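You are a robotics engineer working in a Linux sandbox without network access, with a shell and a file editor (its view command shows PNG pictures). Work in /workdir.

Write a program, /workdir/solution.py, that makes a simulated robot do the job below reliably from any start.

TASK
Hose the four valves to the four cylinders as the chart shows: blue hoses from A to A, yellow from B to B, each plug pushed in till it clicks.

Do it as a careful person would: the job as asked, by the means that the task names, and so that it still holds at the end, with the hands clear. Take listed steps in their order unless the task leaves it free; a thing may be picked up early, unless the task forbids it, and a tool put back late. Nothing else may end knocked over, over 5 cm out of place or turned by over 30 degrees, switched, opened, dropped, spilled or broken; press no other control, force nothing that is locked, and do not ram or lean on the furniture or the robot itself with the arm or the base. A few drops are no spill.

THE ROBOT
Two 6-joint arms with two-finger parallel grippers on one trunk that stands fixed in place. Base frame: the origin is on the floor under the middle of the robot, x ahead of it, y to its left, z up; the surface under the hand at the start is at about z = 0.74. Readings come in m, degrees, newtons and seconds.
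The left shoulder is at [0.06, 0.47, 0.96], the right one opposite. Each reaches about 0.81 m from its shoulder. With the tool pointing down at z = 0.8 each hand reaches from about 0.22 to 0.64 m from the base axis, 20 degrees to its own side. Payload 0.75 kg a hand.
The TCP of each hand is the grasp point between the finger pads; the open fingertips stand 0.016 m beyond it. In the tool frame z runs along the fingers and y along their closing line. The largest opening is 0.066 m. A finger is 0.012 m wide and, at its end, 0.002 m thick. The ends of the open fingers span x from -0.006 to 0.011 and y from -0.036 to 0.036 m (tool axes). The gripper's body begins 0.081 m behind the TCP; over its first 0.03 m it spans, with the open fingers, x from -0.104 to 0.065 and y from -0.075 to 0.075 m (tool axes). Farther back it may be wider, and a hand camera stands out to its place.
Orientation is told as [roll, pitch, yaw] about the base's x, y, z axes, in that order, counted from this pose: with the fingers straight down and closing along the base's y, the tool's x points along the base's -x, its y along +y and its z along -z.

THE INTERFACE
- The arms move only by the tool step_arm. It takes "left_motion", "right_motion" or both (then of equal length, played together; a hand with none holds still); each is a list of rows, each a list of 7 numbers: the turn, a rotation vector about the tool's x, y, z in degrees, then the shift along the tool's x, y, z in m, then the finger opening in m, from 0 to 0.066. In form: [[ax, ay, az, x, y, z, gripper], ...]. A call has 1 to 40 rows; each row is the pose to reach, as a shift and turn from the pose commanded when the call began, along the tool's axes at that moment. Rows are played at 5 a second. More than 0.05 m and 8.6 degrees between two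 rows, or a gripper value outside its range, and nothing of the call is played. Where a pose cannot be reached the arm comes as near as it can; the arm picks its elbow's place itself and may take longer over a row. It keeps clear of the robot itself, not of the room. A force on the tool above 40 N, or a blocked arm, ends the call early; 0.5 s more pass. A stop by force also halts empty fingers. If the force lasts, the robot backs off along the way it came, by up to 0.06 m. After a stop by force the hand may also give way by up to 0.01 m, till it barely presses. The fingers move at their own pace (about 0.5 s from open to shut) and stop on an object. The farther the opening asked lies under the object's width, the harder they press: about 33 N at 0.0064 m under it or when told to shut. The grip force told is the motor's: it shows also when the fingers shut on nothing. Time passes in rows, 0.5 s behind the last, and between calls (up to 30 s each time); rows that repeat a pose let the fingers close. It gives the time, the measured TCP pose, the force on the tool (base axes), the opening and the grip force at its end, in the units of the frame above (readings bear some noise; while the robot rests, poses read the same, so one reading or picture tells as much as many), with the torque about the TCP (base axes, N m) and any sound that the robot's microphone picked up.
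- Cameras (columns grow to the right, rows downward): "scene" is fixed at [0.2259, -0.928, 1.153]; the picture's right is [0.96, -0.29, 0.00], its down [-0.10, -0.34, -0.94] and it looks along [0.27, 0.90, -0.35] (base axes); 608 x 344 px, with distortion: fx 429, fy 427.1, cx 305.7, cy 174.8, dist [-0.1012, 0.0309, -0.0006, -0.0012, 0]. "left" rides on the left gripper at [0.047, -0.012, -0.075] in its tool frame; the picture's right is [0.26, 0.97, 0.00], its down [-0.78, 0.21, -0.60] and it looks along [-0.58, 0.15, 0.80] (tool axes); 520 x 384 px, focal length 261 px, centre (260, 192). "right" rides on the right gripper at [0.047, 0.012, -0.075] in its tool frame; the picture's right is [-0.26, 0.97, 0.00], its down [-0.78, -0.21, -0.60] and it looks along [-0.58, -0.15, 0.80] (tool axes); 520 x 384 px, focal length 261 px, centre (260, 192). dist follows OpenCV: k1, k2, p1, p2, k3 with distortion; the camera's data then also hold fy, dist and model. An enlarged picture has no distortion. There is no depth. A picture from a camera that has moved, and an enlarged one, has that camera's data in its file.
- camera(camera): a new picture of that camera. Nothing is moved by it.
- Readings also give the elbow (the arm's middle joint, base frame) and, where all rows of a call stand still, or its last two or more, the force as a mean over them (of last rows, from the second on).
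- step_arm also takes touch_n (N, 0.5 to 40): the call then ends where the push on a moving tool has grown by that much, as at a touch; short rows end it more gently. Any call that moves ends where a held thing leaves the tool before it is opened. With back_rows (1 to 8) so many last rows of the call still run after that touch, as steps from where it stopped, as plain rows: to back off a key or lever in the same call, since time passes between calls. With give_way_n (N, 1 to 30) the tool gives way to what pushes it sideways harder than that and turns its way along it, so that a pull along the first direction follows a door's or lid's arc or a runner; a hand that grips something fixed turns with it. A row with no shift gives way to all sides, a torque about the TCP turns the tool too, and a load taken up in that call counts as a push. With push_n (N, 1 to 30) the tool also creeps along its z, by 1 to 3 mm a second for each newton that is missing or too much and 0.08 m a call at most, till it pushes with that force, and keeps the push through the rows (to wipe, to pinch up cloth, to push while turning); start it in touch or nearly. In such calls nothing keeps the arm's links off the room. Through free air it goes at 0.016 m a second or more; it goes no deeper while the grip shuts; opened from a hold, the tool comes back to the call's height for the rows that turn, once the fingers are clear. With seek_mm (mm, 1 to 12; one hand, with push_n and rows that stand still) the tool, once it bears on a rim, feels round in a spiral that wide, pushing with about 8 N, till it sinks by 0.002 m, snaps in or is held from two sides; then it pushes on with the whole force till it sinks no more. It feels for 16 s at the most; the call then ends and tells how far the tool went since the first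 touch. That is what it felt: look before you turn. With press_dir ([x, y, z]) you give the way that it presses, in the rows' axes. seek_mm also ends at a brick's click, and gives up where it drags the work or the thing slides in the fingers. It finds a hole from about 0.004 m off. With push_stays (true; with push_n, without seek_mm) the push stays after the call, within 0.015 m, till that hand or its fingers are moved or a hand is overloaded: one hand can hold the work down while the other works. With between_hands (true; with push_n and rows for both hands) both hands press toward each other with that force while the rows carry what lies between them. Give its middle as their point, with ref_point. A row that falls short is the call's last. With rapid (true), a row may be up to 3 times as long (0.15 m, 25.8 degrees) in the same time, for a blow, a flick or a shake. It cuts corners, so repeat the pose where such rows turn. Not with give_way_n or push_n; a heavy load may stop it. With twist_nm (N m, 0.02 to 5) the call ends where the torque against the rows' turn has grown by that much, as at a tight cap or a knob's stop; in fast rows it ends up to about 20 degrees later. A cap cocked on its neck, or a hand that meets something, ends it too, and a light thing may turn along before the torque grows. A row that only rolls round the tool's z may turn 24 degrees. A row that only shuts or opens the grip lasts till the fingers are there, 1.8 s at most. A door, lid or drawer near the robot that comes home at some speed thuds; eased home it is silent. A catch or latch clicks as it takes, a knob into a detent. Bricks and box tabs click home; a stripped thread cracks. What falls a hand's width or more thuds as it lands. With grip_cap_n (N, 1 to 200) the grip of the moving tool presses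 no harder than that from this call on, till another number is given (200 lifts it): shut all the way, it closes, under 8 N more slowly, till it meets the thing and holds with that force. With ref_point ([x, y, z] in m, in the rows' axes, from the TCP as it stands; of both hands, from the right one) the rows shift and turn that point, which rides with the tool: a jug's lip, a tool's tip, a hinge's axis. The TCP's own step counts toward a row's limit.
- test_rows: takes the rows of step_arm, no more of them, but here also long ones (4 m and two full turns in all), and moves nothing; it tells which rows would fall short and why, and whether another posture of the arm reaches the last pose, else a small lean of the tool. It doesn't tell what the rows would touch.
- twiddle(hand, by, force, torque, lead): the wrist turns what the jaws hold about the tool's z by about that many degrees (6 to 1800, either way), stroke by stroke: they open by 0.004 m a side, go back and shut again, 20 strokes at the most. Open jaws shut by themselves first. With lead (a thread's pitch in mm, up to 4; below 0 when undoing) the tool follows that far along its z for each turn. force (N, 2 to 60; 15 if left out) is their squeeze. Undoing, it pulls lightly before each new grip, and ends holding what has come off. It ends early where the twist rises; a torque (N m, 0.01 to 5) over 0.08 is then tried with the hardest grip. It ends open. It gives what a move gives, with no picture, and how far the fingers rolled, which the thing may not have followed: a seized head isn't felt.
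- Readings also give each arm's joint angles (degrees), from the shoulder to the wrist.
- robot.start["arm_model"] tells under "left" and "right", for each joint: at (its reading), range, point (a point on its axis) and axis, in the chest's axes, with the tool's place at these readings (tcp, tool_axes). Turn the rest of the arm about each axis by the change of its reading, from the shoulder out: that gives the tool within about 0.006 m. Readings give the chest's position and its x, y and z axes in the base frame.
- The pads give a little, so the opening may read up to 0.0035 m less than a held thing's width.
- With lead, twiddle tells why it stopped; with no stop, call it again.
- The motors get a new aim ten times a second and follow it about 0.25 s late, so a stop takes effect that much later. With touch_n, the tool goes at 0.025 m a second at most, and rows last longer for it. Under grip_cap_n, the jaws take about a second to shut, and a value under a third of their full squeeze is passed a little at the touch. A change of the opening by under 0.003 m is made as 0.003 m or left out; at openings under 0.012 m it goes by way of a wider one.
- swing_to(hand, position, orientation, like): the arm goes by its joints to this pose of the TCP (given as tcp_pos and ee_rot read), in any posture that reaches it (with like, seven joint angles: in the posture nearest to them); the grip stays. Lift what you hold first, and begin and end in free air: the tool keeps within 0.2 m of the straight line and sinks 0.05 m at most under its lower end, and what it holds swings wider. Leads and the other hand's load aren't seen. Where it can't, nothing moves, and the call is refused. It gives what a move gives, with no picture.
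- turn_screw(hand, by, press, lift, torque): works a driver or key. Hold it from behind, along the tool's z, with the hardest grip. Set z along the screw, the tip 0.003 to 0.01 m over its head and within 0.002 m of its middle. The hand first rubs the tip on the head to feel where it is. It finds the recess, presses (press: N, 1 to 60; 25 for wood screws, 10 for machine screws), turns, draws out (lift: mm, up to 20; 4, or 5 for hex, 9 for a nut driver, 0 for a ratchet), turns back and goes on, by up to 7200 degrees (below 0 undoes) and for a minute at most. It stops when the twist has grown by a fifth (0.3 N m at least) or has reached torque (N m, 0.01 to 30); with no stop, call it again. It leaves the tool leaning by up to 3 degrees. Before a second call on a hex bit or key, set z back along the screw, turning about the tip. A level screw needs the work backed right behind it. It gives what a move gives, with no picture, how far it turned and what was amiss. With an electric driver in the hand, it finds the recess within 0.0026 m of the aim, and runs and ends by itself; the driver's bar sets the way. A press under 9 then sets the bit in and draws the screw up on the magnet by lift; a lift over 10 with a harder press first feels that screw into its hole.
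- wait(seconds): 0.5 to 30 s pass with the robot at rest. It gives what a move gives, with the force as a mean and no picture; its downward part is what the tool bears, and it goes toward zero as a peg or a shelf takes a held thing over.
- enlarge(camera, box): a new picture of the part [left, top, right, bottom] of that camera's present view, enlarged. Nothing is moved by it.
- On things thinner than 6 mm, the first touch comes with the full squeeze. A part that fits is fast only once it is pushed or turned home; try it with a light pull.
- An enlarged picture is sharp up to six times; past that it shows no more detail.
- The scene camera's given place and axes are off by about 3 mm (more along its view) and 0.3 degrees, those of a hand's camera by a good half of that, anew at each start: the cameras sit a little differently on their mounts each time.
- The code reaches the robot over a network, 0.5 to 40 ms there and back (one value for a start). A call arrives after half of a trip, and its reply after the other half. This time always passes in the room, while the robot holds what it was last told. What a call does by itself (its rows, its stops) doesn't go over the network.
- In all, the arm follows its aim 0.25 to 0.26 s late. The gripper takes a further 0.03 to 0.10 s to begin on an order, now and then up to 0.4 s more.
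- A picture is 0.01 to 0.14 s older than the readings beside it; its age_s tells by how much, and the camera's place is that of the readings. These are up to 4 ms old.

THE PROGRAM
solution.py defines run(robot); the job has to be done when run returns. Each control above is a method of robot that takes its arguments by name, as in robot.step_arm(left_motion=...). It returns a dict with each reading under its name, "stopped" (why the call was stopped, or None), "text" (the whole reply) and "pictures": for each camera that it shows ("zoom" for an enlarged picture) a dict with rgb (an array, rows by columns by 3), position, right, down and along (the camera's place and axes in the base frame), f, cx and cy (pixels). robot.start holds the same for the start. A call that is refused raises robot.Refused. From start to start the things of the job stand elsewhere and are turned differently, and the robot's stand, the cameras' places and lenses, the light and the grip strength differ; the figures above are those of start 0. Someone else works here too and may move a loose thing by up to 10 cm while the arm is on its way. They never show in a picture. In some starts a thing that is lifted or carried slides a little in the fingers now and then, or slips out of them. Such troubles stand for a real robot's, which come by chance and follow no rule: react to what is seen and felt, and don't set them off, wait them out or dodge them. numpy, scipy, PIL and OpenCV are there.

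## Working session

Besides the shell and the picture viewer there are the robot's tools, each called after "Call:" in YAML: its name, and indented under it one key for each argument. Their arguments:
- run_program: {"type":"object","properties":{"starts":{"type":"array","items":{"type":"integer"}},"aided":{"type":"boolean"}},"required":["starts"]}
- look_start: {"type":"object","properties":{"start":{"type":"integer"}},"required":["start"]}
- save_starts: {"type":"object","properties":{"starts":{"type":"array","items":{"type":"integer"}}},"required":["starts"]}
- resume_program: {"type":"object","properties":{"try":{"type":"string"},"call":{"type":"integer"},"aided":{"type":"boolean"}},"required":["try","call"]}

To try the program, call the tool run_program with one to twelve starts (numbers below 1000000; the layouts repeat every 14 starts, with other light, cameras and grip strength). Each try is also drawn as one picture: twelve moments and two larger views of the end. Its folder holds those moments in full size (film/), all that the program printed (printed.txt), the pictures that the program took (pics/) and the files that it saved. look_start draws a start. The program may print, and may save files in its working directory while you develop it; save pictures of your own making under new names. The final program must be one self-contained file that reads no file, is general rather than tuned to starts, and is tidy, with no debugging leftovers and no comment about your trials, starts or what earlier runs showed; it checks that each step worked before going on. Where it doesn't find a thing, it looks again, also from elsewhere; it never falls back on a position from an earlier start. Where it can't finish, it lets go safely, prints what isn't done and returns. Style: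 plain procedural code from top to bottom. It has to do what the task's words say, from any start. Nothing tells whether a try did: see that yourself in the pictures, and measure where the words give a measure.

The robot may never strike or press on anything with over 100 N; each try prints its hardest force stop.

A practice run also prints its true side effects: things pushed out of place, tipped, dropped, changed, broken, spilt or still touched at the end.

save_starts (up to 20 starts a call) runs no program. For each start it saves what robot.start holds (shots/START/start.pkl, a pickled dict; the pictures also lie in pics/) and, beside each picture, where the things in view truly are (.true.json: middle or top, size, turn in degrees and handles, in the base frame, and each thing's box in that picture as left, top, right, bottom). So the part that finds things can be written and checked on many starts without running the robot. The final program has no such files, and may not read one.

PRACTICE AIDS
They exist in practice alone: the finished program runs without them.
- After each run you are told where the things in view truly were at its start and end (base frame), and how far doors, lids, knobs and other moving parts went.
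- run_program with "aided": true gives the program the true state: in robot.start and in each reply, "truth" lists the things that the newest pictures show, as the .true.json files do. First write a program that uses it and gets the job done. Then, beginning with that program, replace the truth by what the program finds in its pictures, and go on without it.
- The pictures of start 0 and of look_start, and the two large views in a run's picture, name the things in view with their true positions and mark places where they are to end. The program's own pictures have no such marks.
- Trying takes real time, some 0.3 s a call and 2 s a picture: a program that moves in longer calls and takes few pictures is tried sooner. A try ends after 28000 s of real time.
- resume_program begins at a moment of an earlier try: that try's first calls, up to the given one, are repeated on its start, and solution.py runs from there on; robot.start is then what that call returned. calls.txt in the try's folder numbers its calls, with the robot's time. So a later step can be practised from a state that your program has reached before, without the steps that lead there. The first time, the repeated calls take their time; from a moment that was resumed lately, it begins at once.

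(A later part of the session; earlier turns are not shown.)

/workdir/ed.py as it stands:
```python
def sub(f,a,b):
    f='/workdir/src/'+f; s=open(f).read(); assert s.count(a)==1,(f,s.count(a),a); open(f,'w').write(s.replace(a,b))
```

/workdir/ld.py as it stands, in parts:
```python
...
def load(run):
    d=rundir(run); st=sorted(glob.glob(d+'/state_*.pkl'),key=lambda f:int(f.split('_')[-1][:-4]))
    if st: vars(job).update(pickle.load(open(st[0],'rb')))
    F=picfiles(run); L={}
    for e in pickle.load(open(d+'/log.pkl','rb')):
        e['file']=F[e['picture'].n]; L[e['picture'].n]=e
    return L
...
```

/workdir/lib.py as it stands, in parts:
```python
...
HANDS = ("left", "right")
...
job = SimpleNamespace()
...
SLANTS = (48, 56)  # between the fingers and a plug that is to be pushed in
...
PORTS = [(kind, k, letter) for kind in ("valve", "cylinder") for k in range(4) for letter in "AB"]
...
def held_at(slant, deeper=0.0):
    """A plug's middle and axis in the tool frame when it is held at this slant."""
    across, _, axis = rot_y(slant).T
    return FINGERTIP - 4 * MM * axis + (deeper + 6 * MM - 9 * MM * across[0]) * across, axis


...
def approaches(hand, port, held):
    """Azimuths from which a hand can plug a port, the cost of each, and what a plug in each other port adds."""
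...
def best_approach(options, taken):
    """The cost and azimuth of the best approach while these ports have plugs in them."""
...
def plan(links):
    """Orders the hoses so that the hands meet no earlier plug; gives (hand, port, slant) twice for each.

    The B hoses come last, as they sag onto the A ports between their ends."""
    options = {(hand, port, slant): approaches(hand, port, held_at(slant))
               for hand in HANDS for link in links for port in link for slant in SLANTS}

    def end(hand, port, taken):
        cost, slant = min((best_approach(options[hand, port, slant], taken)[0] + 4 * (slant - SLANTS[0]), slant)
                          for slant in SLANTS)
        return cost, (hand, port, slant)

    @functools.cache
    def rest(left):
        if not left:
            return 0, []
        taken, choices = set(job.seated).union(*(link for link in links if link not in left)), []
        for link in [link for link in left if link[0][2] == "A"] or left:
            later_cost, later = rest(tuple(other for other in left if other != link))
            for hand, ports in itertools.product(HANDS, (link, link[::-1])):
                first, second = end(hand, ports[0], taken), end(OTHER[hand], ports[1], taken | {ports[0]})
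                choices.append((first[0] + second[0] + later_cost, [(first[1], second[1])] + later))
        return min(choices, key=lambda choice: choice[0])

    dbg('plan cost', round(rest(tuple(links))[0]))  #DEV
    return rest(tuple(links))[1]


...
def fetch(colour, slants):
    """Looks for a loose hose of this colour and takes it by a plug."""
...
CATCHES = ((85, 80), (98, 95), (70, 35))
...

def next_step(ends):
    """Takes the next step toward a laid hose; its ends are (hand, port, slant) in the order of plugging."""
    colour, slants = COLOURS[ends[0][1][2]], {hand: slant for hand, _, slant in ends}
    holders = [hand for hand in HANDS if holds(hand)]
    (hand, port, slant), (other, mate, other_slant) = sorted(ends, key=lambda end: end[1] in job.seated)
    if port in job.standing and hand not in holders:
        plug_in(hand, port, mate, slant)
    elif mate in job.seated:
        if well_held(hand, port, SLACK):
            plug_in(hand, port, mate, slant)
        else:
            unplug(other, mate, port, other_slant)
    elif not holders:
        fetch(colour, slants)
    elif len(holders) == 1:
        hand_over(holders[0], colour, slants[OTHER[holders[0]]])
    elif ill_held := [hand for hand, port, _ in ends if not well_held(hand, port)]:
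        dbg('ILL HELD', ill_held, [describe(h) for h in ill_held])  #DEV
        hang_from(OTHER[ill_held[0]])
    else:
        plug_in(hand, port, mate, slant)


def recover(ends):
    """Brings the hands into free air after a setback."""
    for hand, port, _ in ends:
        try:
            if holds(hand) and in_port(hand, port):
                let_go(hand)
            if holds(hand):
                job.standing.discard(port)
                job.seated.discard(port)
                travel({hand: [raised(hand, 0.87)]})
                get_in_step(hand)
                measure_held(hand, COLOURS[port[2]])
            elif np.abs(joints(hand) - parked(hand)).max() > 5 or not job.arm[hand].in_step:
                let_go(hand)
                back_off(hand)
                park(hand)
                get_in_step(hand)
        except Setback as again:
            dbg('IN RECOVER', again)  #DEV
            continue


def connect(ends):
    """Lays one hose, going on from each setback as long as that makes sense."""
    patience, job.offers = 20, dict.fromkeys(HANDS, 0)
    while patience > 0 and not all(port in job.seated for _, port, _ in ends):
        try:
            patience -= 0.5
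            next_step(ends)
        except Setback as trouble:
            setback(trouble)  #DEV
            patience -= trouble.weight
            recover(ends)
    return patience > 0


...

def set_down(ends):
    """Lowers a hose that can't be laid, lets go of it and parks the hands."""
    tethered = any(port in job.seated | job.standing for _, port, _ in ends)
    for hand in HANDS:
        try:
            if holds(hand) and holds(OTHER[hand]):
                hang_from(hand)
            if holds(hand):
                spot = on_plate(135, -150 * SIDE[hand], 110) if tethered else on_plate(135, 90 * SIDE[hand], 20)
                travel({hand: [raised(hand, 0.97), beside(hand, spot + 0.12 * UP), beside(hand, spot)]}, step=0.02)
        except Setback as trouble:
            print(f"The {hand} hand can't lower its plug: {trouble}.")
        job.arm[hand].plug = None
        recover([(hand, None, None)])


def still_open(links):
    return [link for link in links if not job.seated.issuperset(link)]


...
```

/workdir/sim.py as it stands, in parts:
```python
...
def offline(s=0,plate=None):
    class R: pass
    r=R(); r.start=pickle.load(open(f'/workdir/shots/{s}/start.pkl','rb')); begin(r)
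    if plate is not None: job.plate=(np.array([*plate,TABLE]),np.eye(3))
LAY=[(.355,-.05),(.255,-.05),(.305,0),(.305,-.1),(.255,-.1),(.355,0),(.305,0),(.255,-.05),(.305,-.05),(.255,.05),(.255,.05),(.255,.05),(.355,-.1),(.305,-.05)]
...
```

```bash
cd /workdir && for s in 81 95; do d=$(ls -d runs/032*_$s* 2>/dev/null || ls -d runs/032*$s); echo $d; awk '$2>600 && $2<690' $d/dev.log | grep -v "^.* plug \[" | cut -c1-170 | head -60; done
```

```text
runs/032_start81
375 602.1 closed right 0.0109 ('slant 53', array([-0.9,  0. ,  0. ]))
380 619.6 held right 0.91 [-1.4  0.2  1.2] [-2.1 -1.   2.6] 0.0108
381 619.6 upright left 0.91 1.0 [ 0.3906 -0.0375  1.011 ] [ 2. -0.]
383 620.9 upright left 0.96 0.95 [ 0.3882 -0.0301  1.0113] [ 2. -2.]
385 622.0 upright left 0.98 0.95 [ 0.3882 -0.0301  1.0112] [ 2. -2.]
385 622.0 hangs [18. 20. 11.] [3. 2.]
387 624.3 upright left 0.97 0.91 [ 0.3884 -0.0304  1.0111] [ 2. -2.]
387 624.3   off [31.3 -0.5 -0.2]
389 625.8 upright left 0.84 0.96 [ 0.3872 -0.0395  1.0075] [2. 1.]
389 625.8   off [ 9.5 -3.2 -3.8]
391 627.0 upright left 0.82 0.92 [ 0.3858 -0.0498  1.0071] [2. 0.]
391 627.0   off [ 9.4 -3.9 -1.5]
393 628.2 upright left 0.82 0.96 [ 0.3828 -0.0592  1.0057] [ 2. -0.]
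393 628.2   off [ 9.3 -4.8 -1.9]
395 629.4 upright left 0.83 0.96 [ 0.3785 -0.0682  1.0054] [ 2. -1.]
395 629.4   off [ 8.1 -5.3 -1.8]
397 630.5 upright left -0.0 0.11 [ 0.3748 -0.0605  1.0069] [-2. -3.]
397 630.5 SETBACK the plug keeps out of the fingers
403 637.3 held right 0.93 [ 0.2 -0.1  0. ] [-0.2  0.3  0.2] 0.0108
406 643.1 held right 0.82 [-0.4 -0.1 -0.2] [-0.   0.2  0.1] 0.0108
407 643.1 upright left 0.94 0.99 [ 0.3821 -0.0278  1.0069] [2. 2.]
409 644.4 upright left 0.97 0.91 [ 0.3814 -0.0252  1.0082] [ 3. -2.]
411 645.5 upright left 0.97 0.89 [ 0.3814 -0.0251  1.0083] [ 3. -2.]
411 645.5 hangs [11. 25.  8.] [2. 3.]
413 647.5 upright left 0.97 0.91 [ 0.3815 -0.0257  1.008 ] [ 3. -2.]
413 647.5   off [30.6 -0.4 -0.5]
415 649.1 upright left 0.76 0.89 [ 0.3798 -0.0402  1.0051] [3. 3.]
415 649.1   off [13.9 -0.7 -3.4]
417 650.3 upright left 0.74 0.89 [ 0.3775 -0.0565  1.0024] [3. 1.]
417 650.3   off [16.3 -1.4 -3.2]
419 651.9 upright left 0.71 0.91 [ 0.3736 -0.0747  1.0031] [ 3. -2.]
419 651.9   off [19.  -1.9  0.2]
421 653.3 upright left 0.74 0.91 [ 0.3713 -0.0913  1.0039] [ 3. -1.]
421 653.3   off [17.6 -1.   0.2]
423 654.6 upright left 0.72 0.86 [ 0.3664 -0.1075  1.0058] [ 4. -0.]
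423 654.6   off [17.7 -4.1  1.5]
424 656.0 SETBACK the plug keeps out of the fingers
430 662.9 held right 0.88 [ 0.1  0.1 -0. ] [ 0.1 -0.  -0.1] 0.0108
433 670.4 held right 0.85 [ 0.3 -0.1  0.1] [-0.2 -0.1  0.3] 0.0108
434 670.4 upright left 0.95 0.92 [ 0.3804 -0.0372  1.0018] [-3.  0.]
436 671.7 upright left 0.98 0.91 [ 0.3799 -0.0367  1.0027] [ 1. -2.]
438 672.8 upright left 0.96 0.86 [ 0.3799 -0.0367  1.0025] [-2.  0.]
438 672.8 hangs [10. 13.  3.] [-2. -1.]
440 675.2 upright left 0.97 0.96 [ 0.3812 -0.0372  1.0031] [ 1. -2.]
440 675.2   off [32.2  0.6 -1.7]
442 677.0 upright left 0.91 0.93 [ 0.3817 -0.0374  1.0031] [ 1. -1.]
442 677.0   off [ 0.5  0.3 -1. ]
443 678.4 closed left 0.0116 ('slant 45', array([1.6, 0. , 0.9]))
444 678.4 held left 0.84 [ 0.2 -0.6 -0.7] [-1.5 -0.7  1.4] 0.0116
445 686.0 plug_in left ('cylinder', 2, 'B') 0.4498775302795904 -25 ('slant 43', array([ 2.3, -0.6,  0.5]))
runs/032_start95
383 612.3 pick right (1, 48, -10, 0) 0.93 0.77 [-0.1  0.6 -0.2] [0.8768 0.4808 0.0032]
386 616.8 closed right 0.0113 ('slant 48', array([-0.2,  0. , -1. ]))
391 634.4 held right 0.75 [-0.2  0.4  0.3] [ 0.9 -1.4 -1.1] 0.0113
392 634.4 upright left 0.95 0.89 [ 0.3907 -0.0339  1.0073] [1. 3.]
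394 636.3 upright left 0.97 0.82 [ 0.3878 -0.0265  1.0085] [ 2. -2.]
396 637.5 upright left 0.97 0.8 [ 0.3878 -0.0262  1.0087] [ 3. -3.]
396 637.5 hangs [18. 24.  9.] [3. 2.]
398 639.8 upright left 0.97 0.89 [ 0.3873 -0.0257  1.0088] [ 2. -2.]
398 639.8   off [30.2  0.   0.4]
400 641.4 upright left 0.85 0.84 [ 0.3862 -0.0331  1.0055] [2. 0.]
400 641.4   off [ 7.3 -1.  -3.9]
402 642.6 upright left 0.83 0.84 [ 0.3847 -0.042   1.0041] [ 2. -1.]
402 642.6   off [ 8.5 -1.7 -2.3]
404 643.8 upright left 0.86 0.89 [ 0.3825 -0.0495  1.0033] [ 2. -1.]
404 643.8   off [ 7.2 -3.  -2. ]
406 645.1 upright left 0.85 0.89 [ 0.3794 -0.0578  1.0033] [ 2. -2.]
406 645.1   off [ 6.9 -4.1 -1.8]
408 646.4 upright left 0.82 0.96 [ 0.3848 -0.0432  1.0081] [ 1. -6.]
408 646.4   off [-12.7   8.3   4. ]
409 647.6 SETBACK the plug keeps out of the fingers
415 654.0 held right 0.69 [ 0.3  0.1 -0.5] [-1.6  0.4  1.8] 0.0111
418 660.5 held right 0.72 [-0.3 -0.4  1.3] [ 5.1  0.6 -6.3] 0.0111
419 660.5 upright left 0.94 0.86 [ 0.3815 -0.0221  1.0056] [3. 1.]
421 662.4 upright left 0.99 0.84 [ 0.3814 -0.0226  1.0057] [ 3. -0.]
421 662.4 hangs [11. 27.  6.] [-0.  3.]
423 664.3 upright left 0.99 0.85 [ 0.3817 -0.0223  1.0056] [ 3. -0.]
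423 664.3   off [29.7  1.1 -1.9]
425 665.9 upright left 0.69 0.99 [ 0.3795 -0.0432  1.0022] [2. 3.]
425 665.9   off [20.2  0.5 -4.4]
427 667.3 upright left 0.68 0.93 [ 0.3745 -0.0652  0.9979] [4. 1.]
427 667.3   off [22.2 -1.9 -4.4]
429 668.8 upright left 0.61 0.72 [ 0.3667 -0.0853  0.9987] [3. 7.]
429 668.8   off [20.6 -5.9  0.7]
431 670.2 upright left 0.49 0.64 [ 0.3555 -0.1032  1.0018] [ 3. -1.]
431 670.2   off [19.4 -7.7  3.6]
433 671.6 upright left 0.18 0.34 [ 0.3479 -0.1264  1.0049] [ 5. -6.]
433 671.6 SETBACK the plug keeps out of the fingers
439 678.7 held right 0.78 [-0.   0.2  0.1] [-1.6 -0.2  2.2] 0.0111
442 686.9 held right 0.72 [ 0.1  0.7 -0.2] [-1.7  0.   2.1] 0.0111
443 686.9 upright left 0.9 0.92 [ 0.3758 -0.0371  1.0011] [ 1. -1.]
445 688.8 upright left 0.94 0.88 [ 0.3768 -0.0379  1.0014] [ 1. -1.]
445 688.8 hangs [ 7. 12.  1.] [ 2. -0.]
```

```bash
cd /workdir && python3 - <<'EOF'
from sim import *
s=pickle.load(open('shots/0/start.pkl','rb'))
m=s['arm_model']['left']
print([j['range'] for j in m['joints']] if 'joints' in m else m)
for lay in (12,0,5):
    offline(0,LAY[lay])
    print('layout',lay,LAY[lay])
    for hand in HANDS:
        for port in PORTS:
            if port[2]=='A' or port[0]=='valve':
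                c=[best_approach(approaches(hand,port,held_at(sl)),set())[0] for sl in (42,45,48,52,56,60)]
                if max(c)>15: print(' ',hand,port,np.round(np.minimum(c,999)))
EOF
```

```text
{'at': [60.17, 14.78, 0.0, 66.33, 0.02, 100.18, 59.86], 'range': [[-175.0, 175.0], [-104.0, 70.0], [0.0, 0.0], [2.0, 178.0], [-175.0, 175.0], [-105.0, 126.0], [-175.0, 175.0]], 'point': [[0.06, 0.47, -0.048], [0.06, 0.47, 0.0], [0.06, 0.47, 0.0], [0.1267, 0.3537, 0.2749], [0.225, 0.1823, 0.3058], [0.2742, 0.0966, 0.3213], [0.273, 0.0986, 0.2166]], 'axis': [[0.0, 0.0, -1.0], [0.8675, 0.4975, 0.0], [0.0, 0.0, 0.0], [0.8675, 0.4975, 0.0], [-0.4915, 0.857, -0.1546], [0.8675, 0.4974, -0.0004], [0.0115, -0.0192, 0.9998]], 'slides': [False, False, False, False, False, False, False], 'tcp': [0.2719, 0.1004, 0.1216], 'tool_axes': [[-0.9999, 0.0045, 0.0108], [0.0047, 0.9998, 0.0191], [-0.0107, 0.0192, -0.9998]]}
layout 12 (0.355, -0.1)
  left ('valve', 3, 'A') [999. 999. 999.  30.  25.  29.]
  left ('valve', 3, 'B') [20. 11.  7.  6.  8.  7.]
  left ('cylinder', 2, 'A') [999. 999. 999. 999. 999. 999.]
  left ('cylinder', 3, 'A') [999. 999. 999. 999. 999. 999.]
layout 0 (0.355, -0.05)
  left ('cylinder', 2, 'A') [17.  9.  5.  6.  7.  8.]
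  left ('cylinder', 3, 'A') [999. 999. 999. 999. 999. 999.]
layout 5 (0.355, 0)
  left ('cylinder', 3, 'A') [999. 999. 999.  28.  23.  23.]
  right ('cylinder', 0, 'A') [999. 999. 999.  28.  23.  23.]
```

```bash
cd /workdir && python3 - <<'EOF'
from sim import *
import glob
for d in sorted(glob.glob('runs/0[23]*')):
    st=int(d.split('start')[1])
    fs=sorted(glob.glob(d+'/state_*.pkl'))
    if st%14 in (12,) and fs:
        offline(0)
        lens={h:job.arm[h].lens for h in HANDS}
        vars(job).update(pickle.load(open(fs[0],'rb')))
        port=('valve',3,'A')
        print(d,job.plate[0].round(3),np.round([min(999,best_approach(approaches('left',port,held_at(sl)),set())[0]) for sl in (44,46,48,50,52,54,56,58,60,64,68)]))
        print('   ',[l.strip()[:110] for l in open(d+'/dev.log') if "plug_in left ('valve', 3, 'A')" in l][:2])
for dx,dy in ((0,0),(0.01,0),(0,-0.01),(0.01,-0.01),(.015,-.015)):
    offline(0,(.355+dx,-.1+dy))
    print(dx,dy,np.round([min(999,best_approach(approaches('left',port,held_at(sl)),set())[0]) for sl in (44,46,48,50,52,54,56,58,60,64,68)]))
EOF
```

```text
runs/020_start40 [ 0.352 -0.097  0.741] [999. 999.  36.  27.  22.  22.  21.  23.  22.  28.  24.]
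    ["91 149.3 plug_in left ('valve', 3, 'A') 30 -60 ('slant 49', array([-1.9, -0.6, -2.4]))"]
runs/021_start54 [ 0.351 -0.096  0.741] [999. 999.  33.  26.  20.  21.  20.  22.  22.  27.  23.]
    ["68 114.7 plug_in left ('valve', 3, 'A') 36.269232577737945 -60 ('slant 47', array([-0.2,  0. ,  0.5]))"]
runs/029_start82 [ 0.352 -0.097  0.741] [999. 999.  35.  27.  22.  22.  21.  23.  22.  27.  23.]
    ["141 189.4 plug_in left ('valve', 3, 'A') 33.533507878558396 -60 ('slant 47', array([-2.4, -0.9, -0.7]))"]
runs/032_start96 [ 0.352 -0.097  0.741] [999. 999.  34.  26.  21.  21.  20.  22.  22.  27.  23.]
    ["93 140.8 plug_in left ('valve', 3, 'A') 33.549281967554904 -60 ('slant 48', array([-0.8,  0.8, -1.2]))", "204 306.9 plug_in left ('valve', 3, 'A') 42.732020303075394 -60 ('slant 49', array([ 3.9, -0.3, -0.4]))"]
0 0 [999. 999. 999.  37.  30.  25.  25.  29.  29.  27.  29.]
0.01 0 [999. 999. 999. 999. 999.  36.  31.  32.  37.  35.  36.]
0 -0.01 [999. 999. 999. 999. 999. 999.  38.  37.  38. 265. 438.]
0.01 -0.01 [999 999 999 999 999 999 999 999 999 999 999]
0.015 -0.015 [999 999 999 999 999 999 999 999 999 999 999]
```

```bash
cd /workdir && cat ld.py | head -40; grep -n "SETBACK\|ILL\|hangs\|GAP\|TEXT" runs/032_start96/dev.log | cut -c1-150
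```

```text
from sim import *
import json,glob,sys,os
def rundir(r): return r if os.path.isdir(r) else 'runs/'+r
def picfiles(run):
    d=rundir(run); calls=[int(l.split()[0]) for l in open(d+'/calls.txt') if l.split()[-1] in ('camera','enlarge')]
    files=[f for f in sorted(glob.glob(d+'/pics/*.png'),key=lambda f:int(os.path.basename(f).split('_')[0])) if not os.path.basename(f).startswith('000')]
    return dict(zip(calls[::-1],files[::-1]))
def load(run):
    d=rundir(run); st=sorted(glob.glob(d+'/state_*.pkl'),key=lambda f:int(f.split('_')[-1][:-4]))
    if st: vars(job).update(pickle.load(open(st[0],'rb')))
    F=picfiles(run); L={}
    for e in pickle.load(open(d+'/log.pkl','rb')):
        e['file']=F[e['picture'].n]; L[e['picture'].n]=e
    return L
def pic(e):
    e['picture'].rgb=np.array(Image.open(e['file']).convert('RGB')); return e['picture']
def annotate(e):
    P=pic(e); im=np.uint8(255*(P.rgb/255.)**0.75).copy()
    if e.get('c') is not None:
        for u in project(P,outline(P.camera[0],e['c'],e['a'])[0]): cv2.circle(im,np.int32(u),1,(255,0,0),-1)
    if e.get('port') is not None:
        for a in range(0,360,30): cv2.circle(im,np.int32(project(P,e['port']+HOLE_RADIUS*level(a))),1,(0,255,0),-1)
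    cv2.putText(im,f"{P.n} {e['kind']} {e['t']:.0f}",(4,16),0,0.55,(255,0,255),2)
    return im
if __name__=='__main__':
    # python3 ld.py cols scale run:n,n,n run:kind ...
    ims=[]
    for a in sys.argv[3:]:
        run,ns=a.split(':'); L=load(run)
        for n in ns.split(','):
            for e in ([L[int(n)]] if n.isdigit() else [e for e in L.values() if e['kind']==n]):
                im=annotate(e); cv2.putText(im,run[-7:],(4,36),0,0.5,(255,0,255),1)
                ims.append(cv2.resize(im,None,fx=float(sys.argv[2]),fy=float(sys.argv[2]),interpolation=cv2.INTER_AREA))
    sheet(ims,int(sys.argv[1]))
21:68 103.2 hangs [ 3.  9. -0.] [-1. -2.]
44:107 158.6 SETBACK the plug has moved in the fingers
52:120 175.7 TEXT ['heard: pop']
55:123 178.4 ILL HELD ['left'] [('slant 46', array([-0.6, -0.9, -1.5]))]
59:133 198.4 hangs [24. 17. 33.] [-5. 33.]
68:142 212.0 ILL HELD ['left'] [('slant 48', array([ 4.2, -0.4,  1. ]))]
72:152 232.0 hangs [21. 28. 32.] [-17.  28.]
85:165 247.6 ILL HELD ['left'] [('slant 47', array([ 3.6, -0.7, -1.4]))]
92:181 272.1 hangs [29. 15. 33.] [14. 27.]
112:208 312.9 SETBACK the plug has moved in the fingers
120:221 329.5 TEXT ['heard: pop']
123:224 332.7 ILL HELD ['left'] [('slant 49', array([ 6.1, -0.8,  0. ]))]
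128:236 354.6 SETBACK no hanging plug shows
134:250 370.6 SETBACK no hanging plug shows
140:264 388.7 SETBACK no hanging plug shows
146:278 405.1 SETBACK no hanging plug shows
152:292 421.0 SETBACK no hanging plug shows
158:306 439.0 SETBACK no hanging plug shows
164:320 455.5 SETBACK no hanging plug shows
```

```bash
cd /workdir && python3 ld.py 3 0.8 032_start96:peek 2>&1 | tail -3; ls runs/032_start96/film | head -20
```

```text
00_0s.png
01_29s.png
02_54s.png
03_72s.png
04_99s.png
05_130s.png
06_163s.png
07_212s.png
08_269s.png
09_318s.png
10_400s.png
11_479s.png
```

View /workdir/m.png

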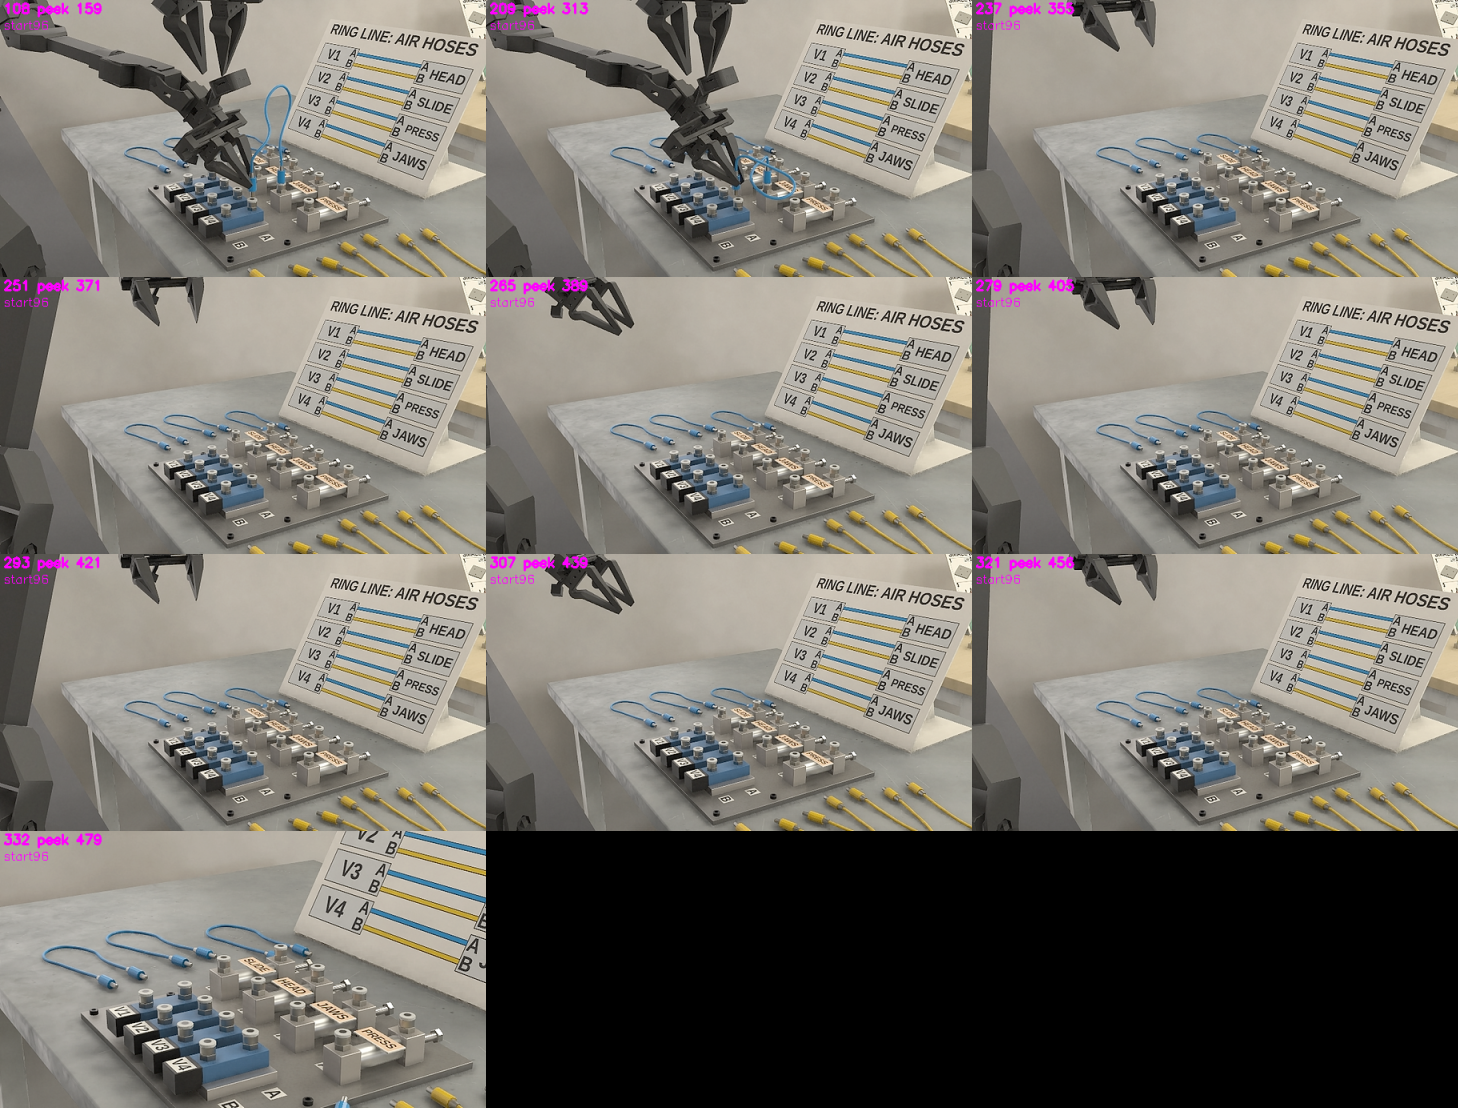

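View /workdir/runs/032_start96/film/10_400s.png

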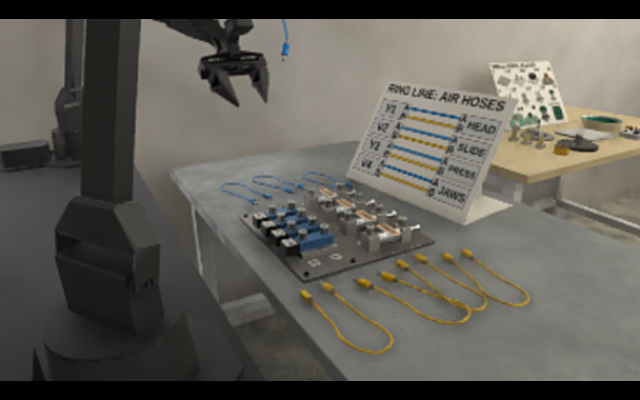

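```bash
cd /workdir && grep -l "left the tool\|thud" runs/0[23]*/dev.log; grep -n "left the tool\|thud" runs/0[23]*/dev.log | cut -c1-220; echo; awk '$1>=95 && $1<=175' runs/032_start89/dev.log | grep -v "  plug \[\|upright\|  off\|push\| try " | cut -c1-200
```

```text
runs/020_start32/dev.log
runs/020_start36/dev.log
runs/021_start47/dev.log
runs/030_start70/dev.log
runs/032_start89/dev.log
runs/020_start32/dev.log:14:40 72.5 TEXT ['stopped in row 5 (left hand): the held thing left the tool; the commanded pose is now the measured one']
runs/020_start32/dev.log:15:40 72.5 SETBACK stopped in row 5 (left hand): the held thing left the tool; the commanded pose is now the measured one
runs/020_start36/dev.log:98:161 255.0 TEXT ['heard: thud']
runs/021_start47/dev.log:164:249 390.4 TEXT ['heard: thud']
runs/021_start47/dev.log:306:459 755.5 TEXT ['heard: thud']
runs/021_start47/dev.log:354:529 877.4 TEXT ['heard: thud']
runs/021_start47/dev.log:367:547 907.8 TEXT ['heard: thud']
runs/030_start70/dev.log:43:484 772.1 TEXT ['heard: thud']
runs/030_start70/dev.log:49:499 802.3 pull 8 [-0.  -0.  -0.1] [3.4, -2.2, -15.0] snapthud
runs/030_start70/dev.log:50:500 803.5 pull 16 [-0.  -0.1 -0.1] [3.2, -1.5, -23.2] snapthud
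runs/030_start70/dev.log:51:501 804.6 pull 24 [ 0.3 -0.   0. ] [9.4, -3.8, -29.7] snapthud
runs/030_start70/dev.log:56:514 826.1 pull 8 [-0.1  0.1 -0.1] [9.2, -6.3, -15.9] snapthud
runs/030_start70/dev.log:57:515 827.2 pull 16 [ 0.   0.1 -0.2] [11.7, -7.5, -22.6] snapthud
runs/030_start70/dev.log:58:516 828.4 pull 24 [ 0.4  0.1 -0.1] [15.2, -7.7, -29.7] snapthud
runs/030_start70/dev.log:63:529 849.8 pull 8 [ 0.   0.1 -0.1] [11.6, -6.0, -16.9] snapthud
runs/030_start70/dev.log:64:530 851.0 pull 16 [-0.1  0.1 -0.2] [2.8, -1.5, -22.7] snapthud
runs/030_start70/dev.log:65:531 852.1 pull 24 [ 0.1  0.  -0.3] [5.6, -3.1, -28.7] snapthud
runs/030_start70/dev.log:70:544 873.7 pull 8 [-0.1  0.1 -0.1] [12.3, -6.2, -16.9] snapthud
runs/030_start70/dev.log:71:545 874.9 pull 16 [-0.   0.  -0.2] [13.9, -7.2, -23.6] snapthud
runs/030_start70/dev.log:72:546 876.0 pull 24 [ 0.2  0.1 -0.3] [16.6, -8.0, -29.6] snapthud
runs/030_start70/dev.log:77:559 897.5 pull 8 [-0.  -0.  -0.2] [9.9, -5.2, -15.5] snapthud
runs/030_start70/dev.log:78:560 898.6 pull 16 [-0.  -0.  -0.2] [4.7, -1.5, -22.8] snapthud
runs/030_start70/dev.log:79:561 899.8 pull 24 [ 0.2 -0.  -0.3] [6.3, -4.0, -27.8] snapthud
runs/030_start70/dev.log:84:574 921.5 pull 8 [-0.2 -0.   0. ] [13.2, -7.8, -16.4] snapthud
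runs/030_start70/dev.log:85:575 922.6 pull 16 [-0.  -0.  -0.1] [5.1, -2.1, -24.3] snapthud
runs/030_start70/dev.log:86:576 923.8 pull 24 [ 0.3 -0.1  0.2] [3.7, -1.7, -30.3] snapthud
runs/030_start70/dev.log:91:589 945.0 pull 8 [-0.1 -0.  -0.1] [3.2, -2.5, -16.2] snapthud
runs/030_start70/dev.log:92:590 946.1 pull 16 [-0.1 -0.1 -0.1] [3.5, -2.6, -22.6] snapthud
runs/030_start70/dev.log:93:591 947.2 pull 24 [ 0.   0.  -0.1] [7.5, -3.7, -30.6] snapthud
runs/030_start70/dev.log:98:604 969.0 pull 8 [ 0.  -0.   0.2] [12.0, -6.7, -15.0] snapthud
runs/030_start70/dev.log:99:605 970.2 pull 16 [ 0.2 -0.   0.2] [10.7, -6.1, -21.2] snapthud
runs/030_start70/dev.log:100:606 971.3 pull 24 [ 0.6 -0.1  0.5] [6.4, -0.8, -27.8] snapthud
runs/030_start70/dev.log:105:619 992.5 pull 8 [-0.1 -0.   0. ] [3.6, -2.5, -14.9] snapthud
runs/030_start70/dev.log:106:620 993.7 pull 16 [0.3 0.3 0.8] [12.2, -4.9, -20.9] snapthud
runs/030_start70/dev.log:108:621 995.0 pull 24 [18.3 -9.1 69.1] [3.1, -2.3, -3.8] snapthudpop
runs/032_start89/dev.log:140:238 377.5 TEXT ['heard: thud', 'stopped in row 4 (left hand): the held thing left the tool; the commanded pose is now the measured one']
runs/032_start89/dev.log:141:238 377.5 SETBACK stopped in row 4 (left hand): the held thing left the tool; the commanded pose is now the measured one

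97 146.5 held right 0.96 [ 0.5 -0.  -0. ] [-1.  -0.   1.1] 0.0112
97 146.5 hole 1.0 [ 0.1 -0.3  0.2]
104 154.0 held right 0.71 [-0.6  0.  -0.1] [-1.   0.3  1.1] 0.0109
104 154.0 SEAT ('cylinder', 1, 'A') snap [ 0.8  0.3 10.8] True
107 161.6 HOSE (('left', ('valve', 2, 'A'), 48), ('right', ('cylinder', 3, 'A'), 48))
111 170.3 pick left (1, 48, 0, 0) 0.9 0.7 [-0.5 -0.5 -0.8] [-0.2784 -0.9604 -0.0146]
113 173.5 at plug [-0.5 -0.4  1.9]
114 174.8 closed left 0.0109 ('slant 47', array([-0.3,  0. , -0.6]))
118 187.1 held left 0.89 [-0.9  1.1 -0.2] [ 0.1  0.4 -0.1] 0.0109
123 189.6 hangs [ 4. 12. -2.] [-3. -2.]
130 196.3 closed right 0.0109 ('slant 53', array([2.2, 0. , 1. ]))
131 196.3 held right 0.95 [ 1.4 -0.2 -4.3] [-4.4 -2.   5.1] 0.0109
132 202.9 ILL HELD ['right'] [('slant 46', array([ 6.8, -0.2, -1.2]))]
139 223.3 held left 0.91 [ 0.1 -0.1  0.1] [ 0.9  0.1 -1. ] 0.0109
144 225.8 hangs [-11.   1.   1.] [ 5. -0.]
149 231.1 closed right 0.0115 ('slant 46', array([3.5, 0. , 1.2]))
150 231.1 held right 0.86 [ 0.6 -0.  -2. ] [-1.4 -0.5  1.4] 0.0115
151 237.8 plug_in left ('valve', 2, 'A') 0.7136808290683959 -25 ('slant 48', array([-0.8,  1. , -1.2]))
155 244.9 held left 0.91 [ 0.7 -1.3 -1.1] [ 2.5 -0.6 -3. ] 0.0109
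155 244.9 hole 1.0 [0.3 0.3 0.6]
162 252.5 held left 0.7 [-0.2  0.   0.3] [-0.7  0.2  0.9] 0.0109
162 252.5 SEAT ('valve', 2, 'A') snap [ 0.4 -0.3 10.8] True
165 259.9 plug_in right ('cylinder', 3, 'A') 0.7255421301123682 10 ('slant 44', array([ 5.5, -0. ,  0.1]))
169 267.0 held right 0.91 [ 0.7 -0.2 -0.3] [ 0.5 -0.1 -0.5] 0.0112
169 267.0 hole 1.0 [ 0.1 -0.2  0.2]
```

```bash
cd /workdir && awk '$1>=225 && $1<=275' runs/032_start89/dev.log | grep -v "upright\|  off\|push\| try " | cut -c1-200; echo; head -22 runs/020_start32/dev.log | cut -c1-170; python3 ld.py 2 1 032_start89:peek
```

```text
226 353.5 held right 0.71 [ 0.1  0.3 -0.4] [-1.1 -0.6  1.1] 0.0112
226 353.5 SEAT ('valve', 3, 'A') snap [ 0.2  0.1 11.5] True
229 361.1 HOSE (('left', ('cylinder', 0, 'A'), 48), ('right', ('valve', 1, 'A'), 48))
231 365.4   plug [0.659 0.231 0.747] -105 0.85 0.89 1.0
231 365.4   plug [0.701 0.219 0.747] -105 0.84 0.89 1.0
233 368.6 pick left (1, 48, 20, 16) 0.91 0.73 [ 0.9 -0.4 -0.4] [-0.2569 -0.9663 -0.0146]
235 371.7 at plug [2.1 0.8 3.8]
236 373.0 closed left 0.0109 ('slant 53', array([-3.5,  0. ,  0.3]))
238 377.5 TEXT ['heard: thud', 'stopped in row 4 (left hand): the held thing left the tool; the commanded pose is now the measured one']
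238 377.5 SETBACK stopped in row 4 (left hand): the held thing left the tool; the commanded pose is now the measured one
249 396.4   plug [0.65  0.215 0.747] -85 0.78 0.81 1.0
249 396.4   plug [0.701 0.219 0.747] -87 0.81 0.82 1.0
251 399.6 pick left (1, 48, 10, 8) 0.87 0.73 [ 0.6 -0.5 -0.5] [ 0.0632 -0.9979 -0.0138]
253 402.7 at plug [ 0.3 -0.3  2.6]
254 404.1 closed left 0.0109 ('slant 48', array([-1.9,  0. , -0.5]))
258 416.4 held left 0.93 [-1.   1.2  0.9] [-1.5 -0.4  1.7] 0.0109
263 418.9 hangs [1. 4. 2.] [-2.  0.]
268 424.4 closed right 0.0115 ('slant 47', array([0.3, 0. , 0.7]))
269 424.4 held right 0.93 [-0.3  0.3 -0.1] [-0.2 -0.   0.2] 0.0115
270 431.0 plug_in left ('cylinder', 0, 'A') 0.7322361604197469 -10 ('slant 46', array([-3.2,  1.2, -0.5]))
274 438.6 held left 0.96 [ 1.2 -1.2 -0.6] [ 2.2 -0.4 -2.4] 0.0109
274 438.6 hole 1.0 [0.2 0.6 0.5]

31 50.6   calibrated [ -43.12 -101.12    0.44   -0.02    0.01   -0.58] [0.4 0.3 0.3 0.4 0.1 0.2 0.4 0.3 0.3 0.1 0.1 0.3 0.2 0.2]
32 55.4 plan cost 13
32 55.4 plan [(('left', ('valve', 3, 'A'), 48), ('right', ('cylinder', 2, 'A'), 48)), (('left', ('cylinder', 1, 'A'), 48), ('right', ('valve', 0, 'A'), 48)), (('left', ('
32 55.4 HOSE 0 (('left', ('valve', 3, 'A'), 48), ('right', ('cylinder', 2, 'A'), 48))
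34 61.2   plug [0.27  0.154 0.747] -76 0.87 0.8 1.0
34 61.2   plug [0.311 0.166 0.747] -74 0.87 0.76 0.69
34 61.2   plug [0.347 0.132 0.747] -87 0.81 0.81 1.0
34 61.2   plug [0.39  0.134 0.747] -88 0.77 0.86 1.0
34 61.2   plug [0.424 0.14  0.747] -90 0.87 0.88 1.0
34 61.2   plug [0.468 0.14  0.747] -89 0.83 0.93 1.0
36 66.1 pick left (1, 48, 0, -8) 0.86 0.8 [-1.9 -0.9 -1.5] [ 0.28   -0.9596 -0.0273]
38 69.2 at plug [-0.  -1.   2.8]
39 70.5 closed left 0.0112 ('slant 46', array([-2.1,  0. , -1. ]))
40 72.5 TEXT ['stopped in row 5 (left hand): the held thing left the tool; the commanded pose is now the measured one']
40 72.5 SETBACK stopped in row 5 (left hand): the held thing left the tool; the commanded pose is now the measured one
50 89.0   plug [0.267 0.15  0.747] -78 0.86 0.81 1.0
50 89.0   plug [0.312 0.167 0.747] -77 0.86 0.78 0.61
50 89.0   plug [0.347 0.132 0.747] -88 0.81 0.8 1.0
50 89.0   plug [0.39  0.134 0.747] -88 0.77 0.82 1.0
50 89.0   plug [0.424 0.14  0.747] -90 0.87 0.84 1.0
50 89.0   plug [0.468 0.14  0.747] -89 0.84 0.91 1.0
52 93.3 pick left (1, 48, 0, 0) 0.87 0.85 [-1.4 -2.  -1.3] [ 0.0442 -0.9989 -0.0161]
```

View /workdir/m.png

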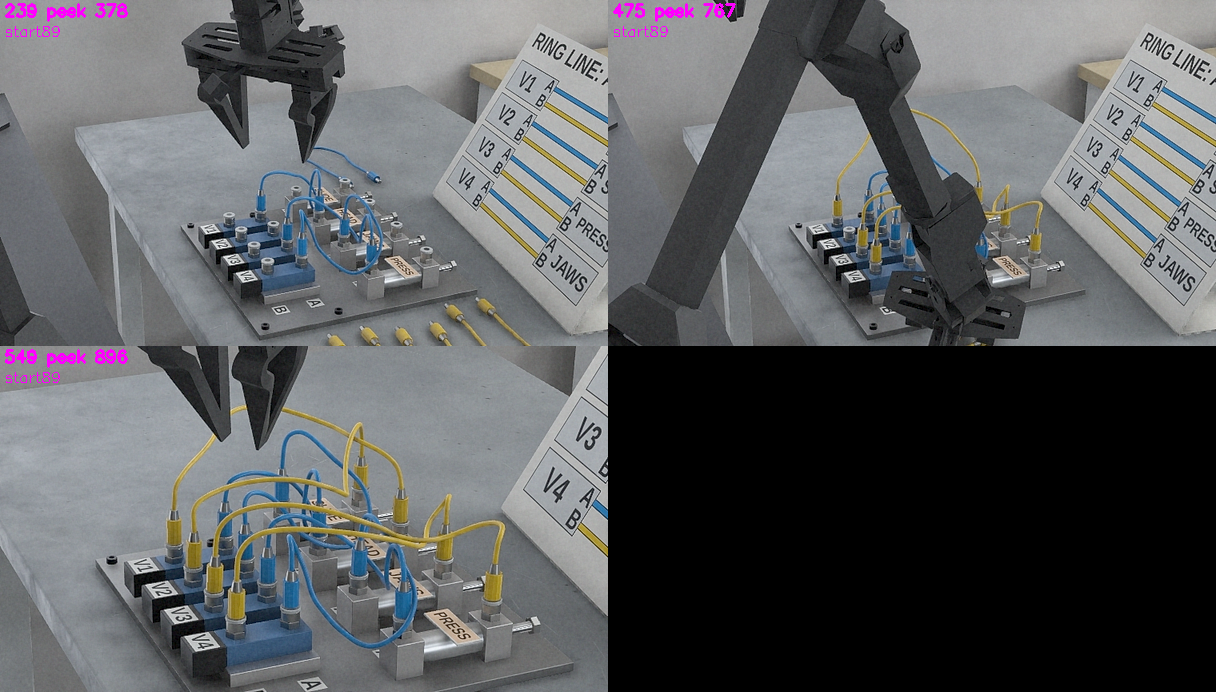

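```bash
cd /workdir && cp -r src src_032 && python3 - <<'EOF'
from ed import sub
sub('e_steps.py','''    options = {(hand, port, slant): approaches(hand, port, held_at(slant))
               for hand in HANDS for link in links for port in link for slant in SLANTS}

    def end(hand, port, taken):
        cost, slant = min((best_approach(options[hand, port, slant], taken)[0] + 4 * (slant - SLANTS[0]), slant)
                          for slant in SLANTS)
        return cost, (hand, port, slant)
''','''    options = {(hand, port, slant): [approaches(hand, port, held_at(slant + error)) for error in (-4, 0, 2)]
               for hand in HANDS for link in links for port in link for slant in SLANTS}

    def end(hand, port, taken):
        cost, slant = min((np.mean([best_approach(way, taken)[0] for way in options[hand, port, slant]])
                           + 4 * (slant - SLANTS[0]), slant) for slant in SLANTS)
        return cost, (hand, port, slant)
''')
f=open('src/f_job.py').read(); h=open('src/h_run.py').read()
i=h.index('def set_down'); j=h.index('def still_open'); sd=h[i:j]; h=h[:i]+h[j:]
i=f.index('def next_step'); j=f.index('def recover'); k=f.index('def connect')
f=f[:i]+f[j:k]+sd.replace("Lowers a hose that can't be laid, lets go of it and parks the hands.","Lowers the held hose beside the plate, lets go of it and parks the hands.")+f[i:j]+f[k:]
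open('src/f_job.py','w').write(f); open('src/h_run.py','w').write(h)
sub('f_job.py','''    elif not holders:
        fetch(colour, slants)
    elif len(holders) == 1:
''','''    elif not holders:
        job.offers = dict.fromkeys(HANDS, 0)
        fetch(colour, slants)
    elif len(holders) == 1 and job.offers[holders[0]] > len(CATCHES):
        set_down(ends)  # a hose that has curled up or wound round the hand straightens as it is taken anew
    elif len(holders) == 1:
''')
EOF
cat > t_plan.py <<'EOF'
from sim import *
import time
links=[(("valve",v,l),("cylinder",c,l)) for v,c in enumerate((1,0,3,2)) for l in 'AB']
import lib
for lay in range(14):
    offline(0,LAY[lay]); t=time.time(); lib.dbg=lambda *a: print(lay,*a,end=' ')
    P=plan(links); print(round(time.time()-t,1),' '.join(f"{a[0][0]}{a[1][0][0]}{a[1][1]}{a[1][2]}{'' if a[2]==48 else '*'}-{b[0][0]}{b[1][0][0]}{b[1][1]}{'' if b[2]==48 else '*'}" for a,b in P))
EOF
./mk.sh tail.py && python3 t_plan.py
```

```text
0 plan cost 13 3.5 lc1A-rv0 rc2A-lv3 lv2A-rc3 lc0A-rv1 lv3B-rc2 lv2B-rc3 lv0B-rc1 lc0B-rv1
1 plan cost 17 4.0 lv0A-rc1 lc2A-rv3 lv2A-rc3 lc0A-rv1 lv0B-rc1 lv3B-rc2 lv2B-rc3 lc0B-rv1
2 plan cost 13 3.9 lc1A-rv0 lc0A-rv1 rc2A-lv3 lv2A-rc3 lv0B-rc1 lc2B-rv3 lc0B-rv1 lv2B-rc3
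3 plan cost 20 3.6 rc2A-lv3 lv2A-rc3 rc0A-lv1 lc1A-rv0 lv0B-rc1 lv3B-rc2 lv2B-rc3 lc0B-rv1
4 plan cost 20 3.7 lc1A-rv0 rc2A-lv3 lv2A-rc3 lc0A-rv1 lv0B-rc1 lv3B-rc2 lv2B-rc3 lv1B-rc0
5 plan cost 14 3.7 lv0A-rc1 lc2A-rv3 lc0A-rv1 lv2A-rc3 lc1B-rv0 lc0B-rv1 lv3B-rc2 lv2B-rc3
6 plan cost 13 4.0 lc1A-rv0 lc0A-rv1 rc2A-lv3 lv2A-rc3 lv0B-rc1 lc2B-rv3 lc0B-rv1 lv2B-rc3
7 plan cost 17 4.2 lv0A-rc1 lc2A-rv3 lv2A-rc3 lc0A-rv1 lv0B-rc1 lv3B-rc2 lv2B-rc3 lc0B-rv1
8 plan cost 13 3.9 lc2A-rv3 lc1A-rv0 lv2A-rc3 lc0A-rv1 lc1B-rv0 lv3B-rc2 lv2B-rc3 lc0B-rv1
9 plan cost 17 4.1 lc2A-rv3 lv0A-rc1 lc0A-rv1 lv2A-rc3 lc2B-rv3 lc1B-rv0 lc0B-rv1 lv2B-rc3
10 plan cost 17 4.0 lc2A-rv3 lv0A-rc1 lc0A-rv1 lv2A-rc3 lc2B-rv3 lc1B-rv0 lc0B-rv1 lv2B-rc3
11 plan cost 17 4.0 lc2A-rv3 lv0A-rc1 lc0A-rv1 lv2A-rc3 lc2B-rv3 lc1B-rv0 lc0B-rv1 lv2B-rc3
12 plan cost 81 3.5 rc2A-lv3* lv2A-rc3 lc1A-rv0 lc0A-rv1 lv0B-rc1 lv3B-rc2 lv2B-rc3 lc0B-rv1
13 plan cost 13 4.1 lc2A-rv3 lc1A-rv0 lv2A-rc3 lc0A-rv1 lc1B-rv0 lv3B-rc2 lv2B-rc3 lc0B-rv1
```

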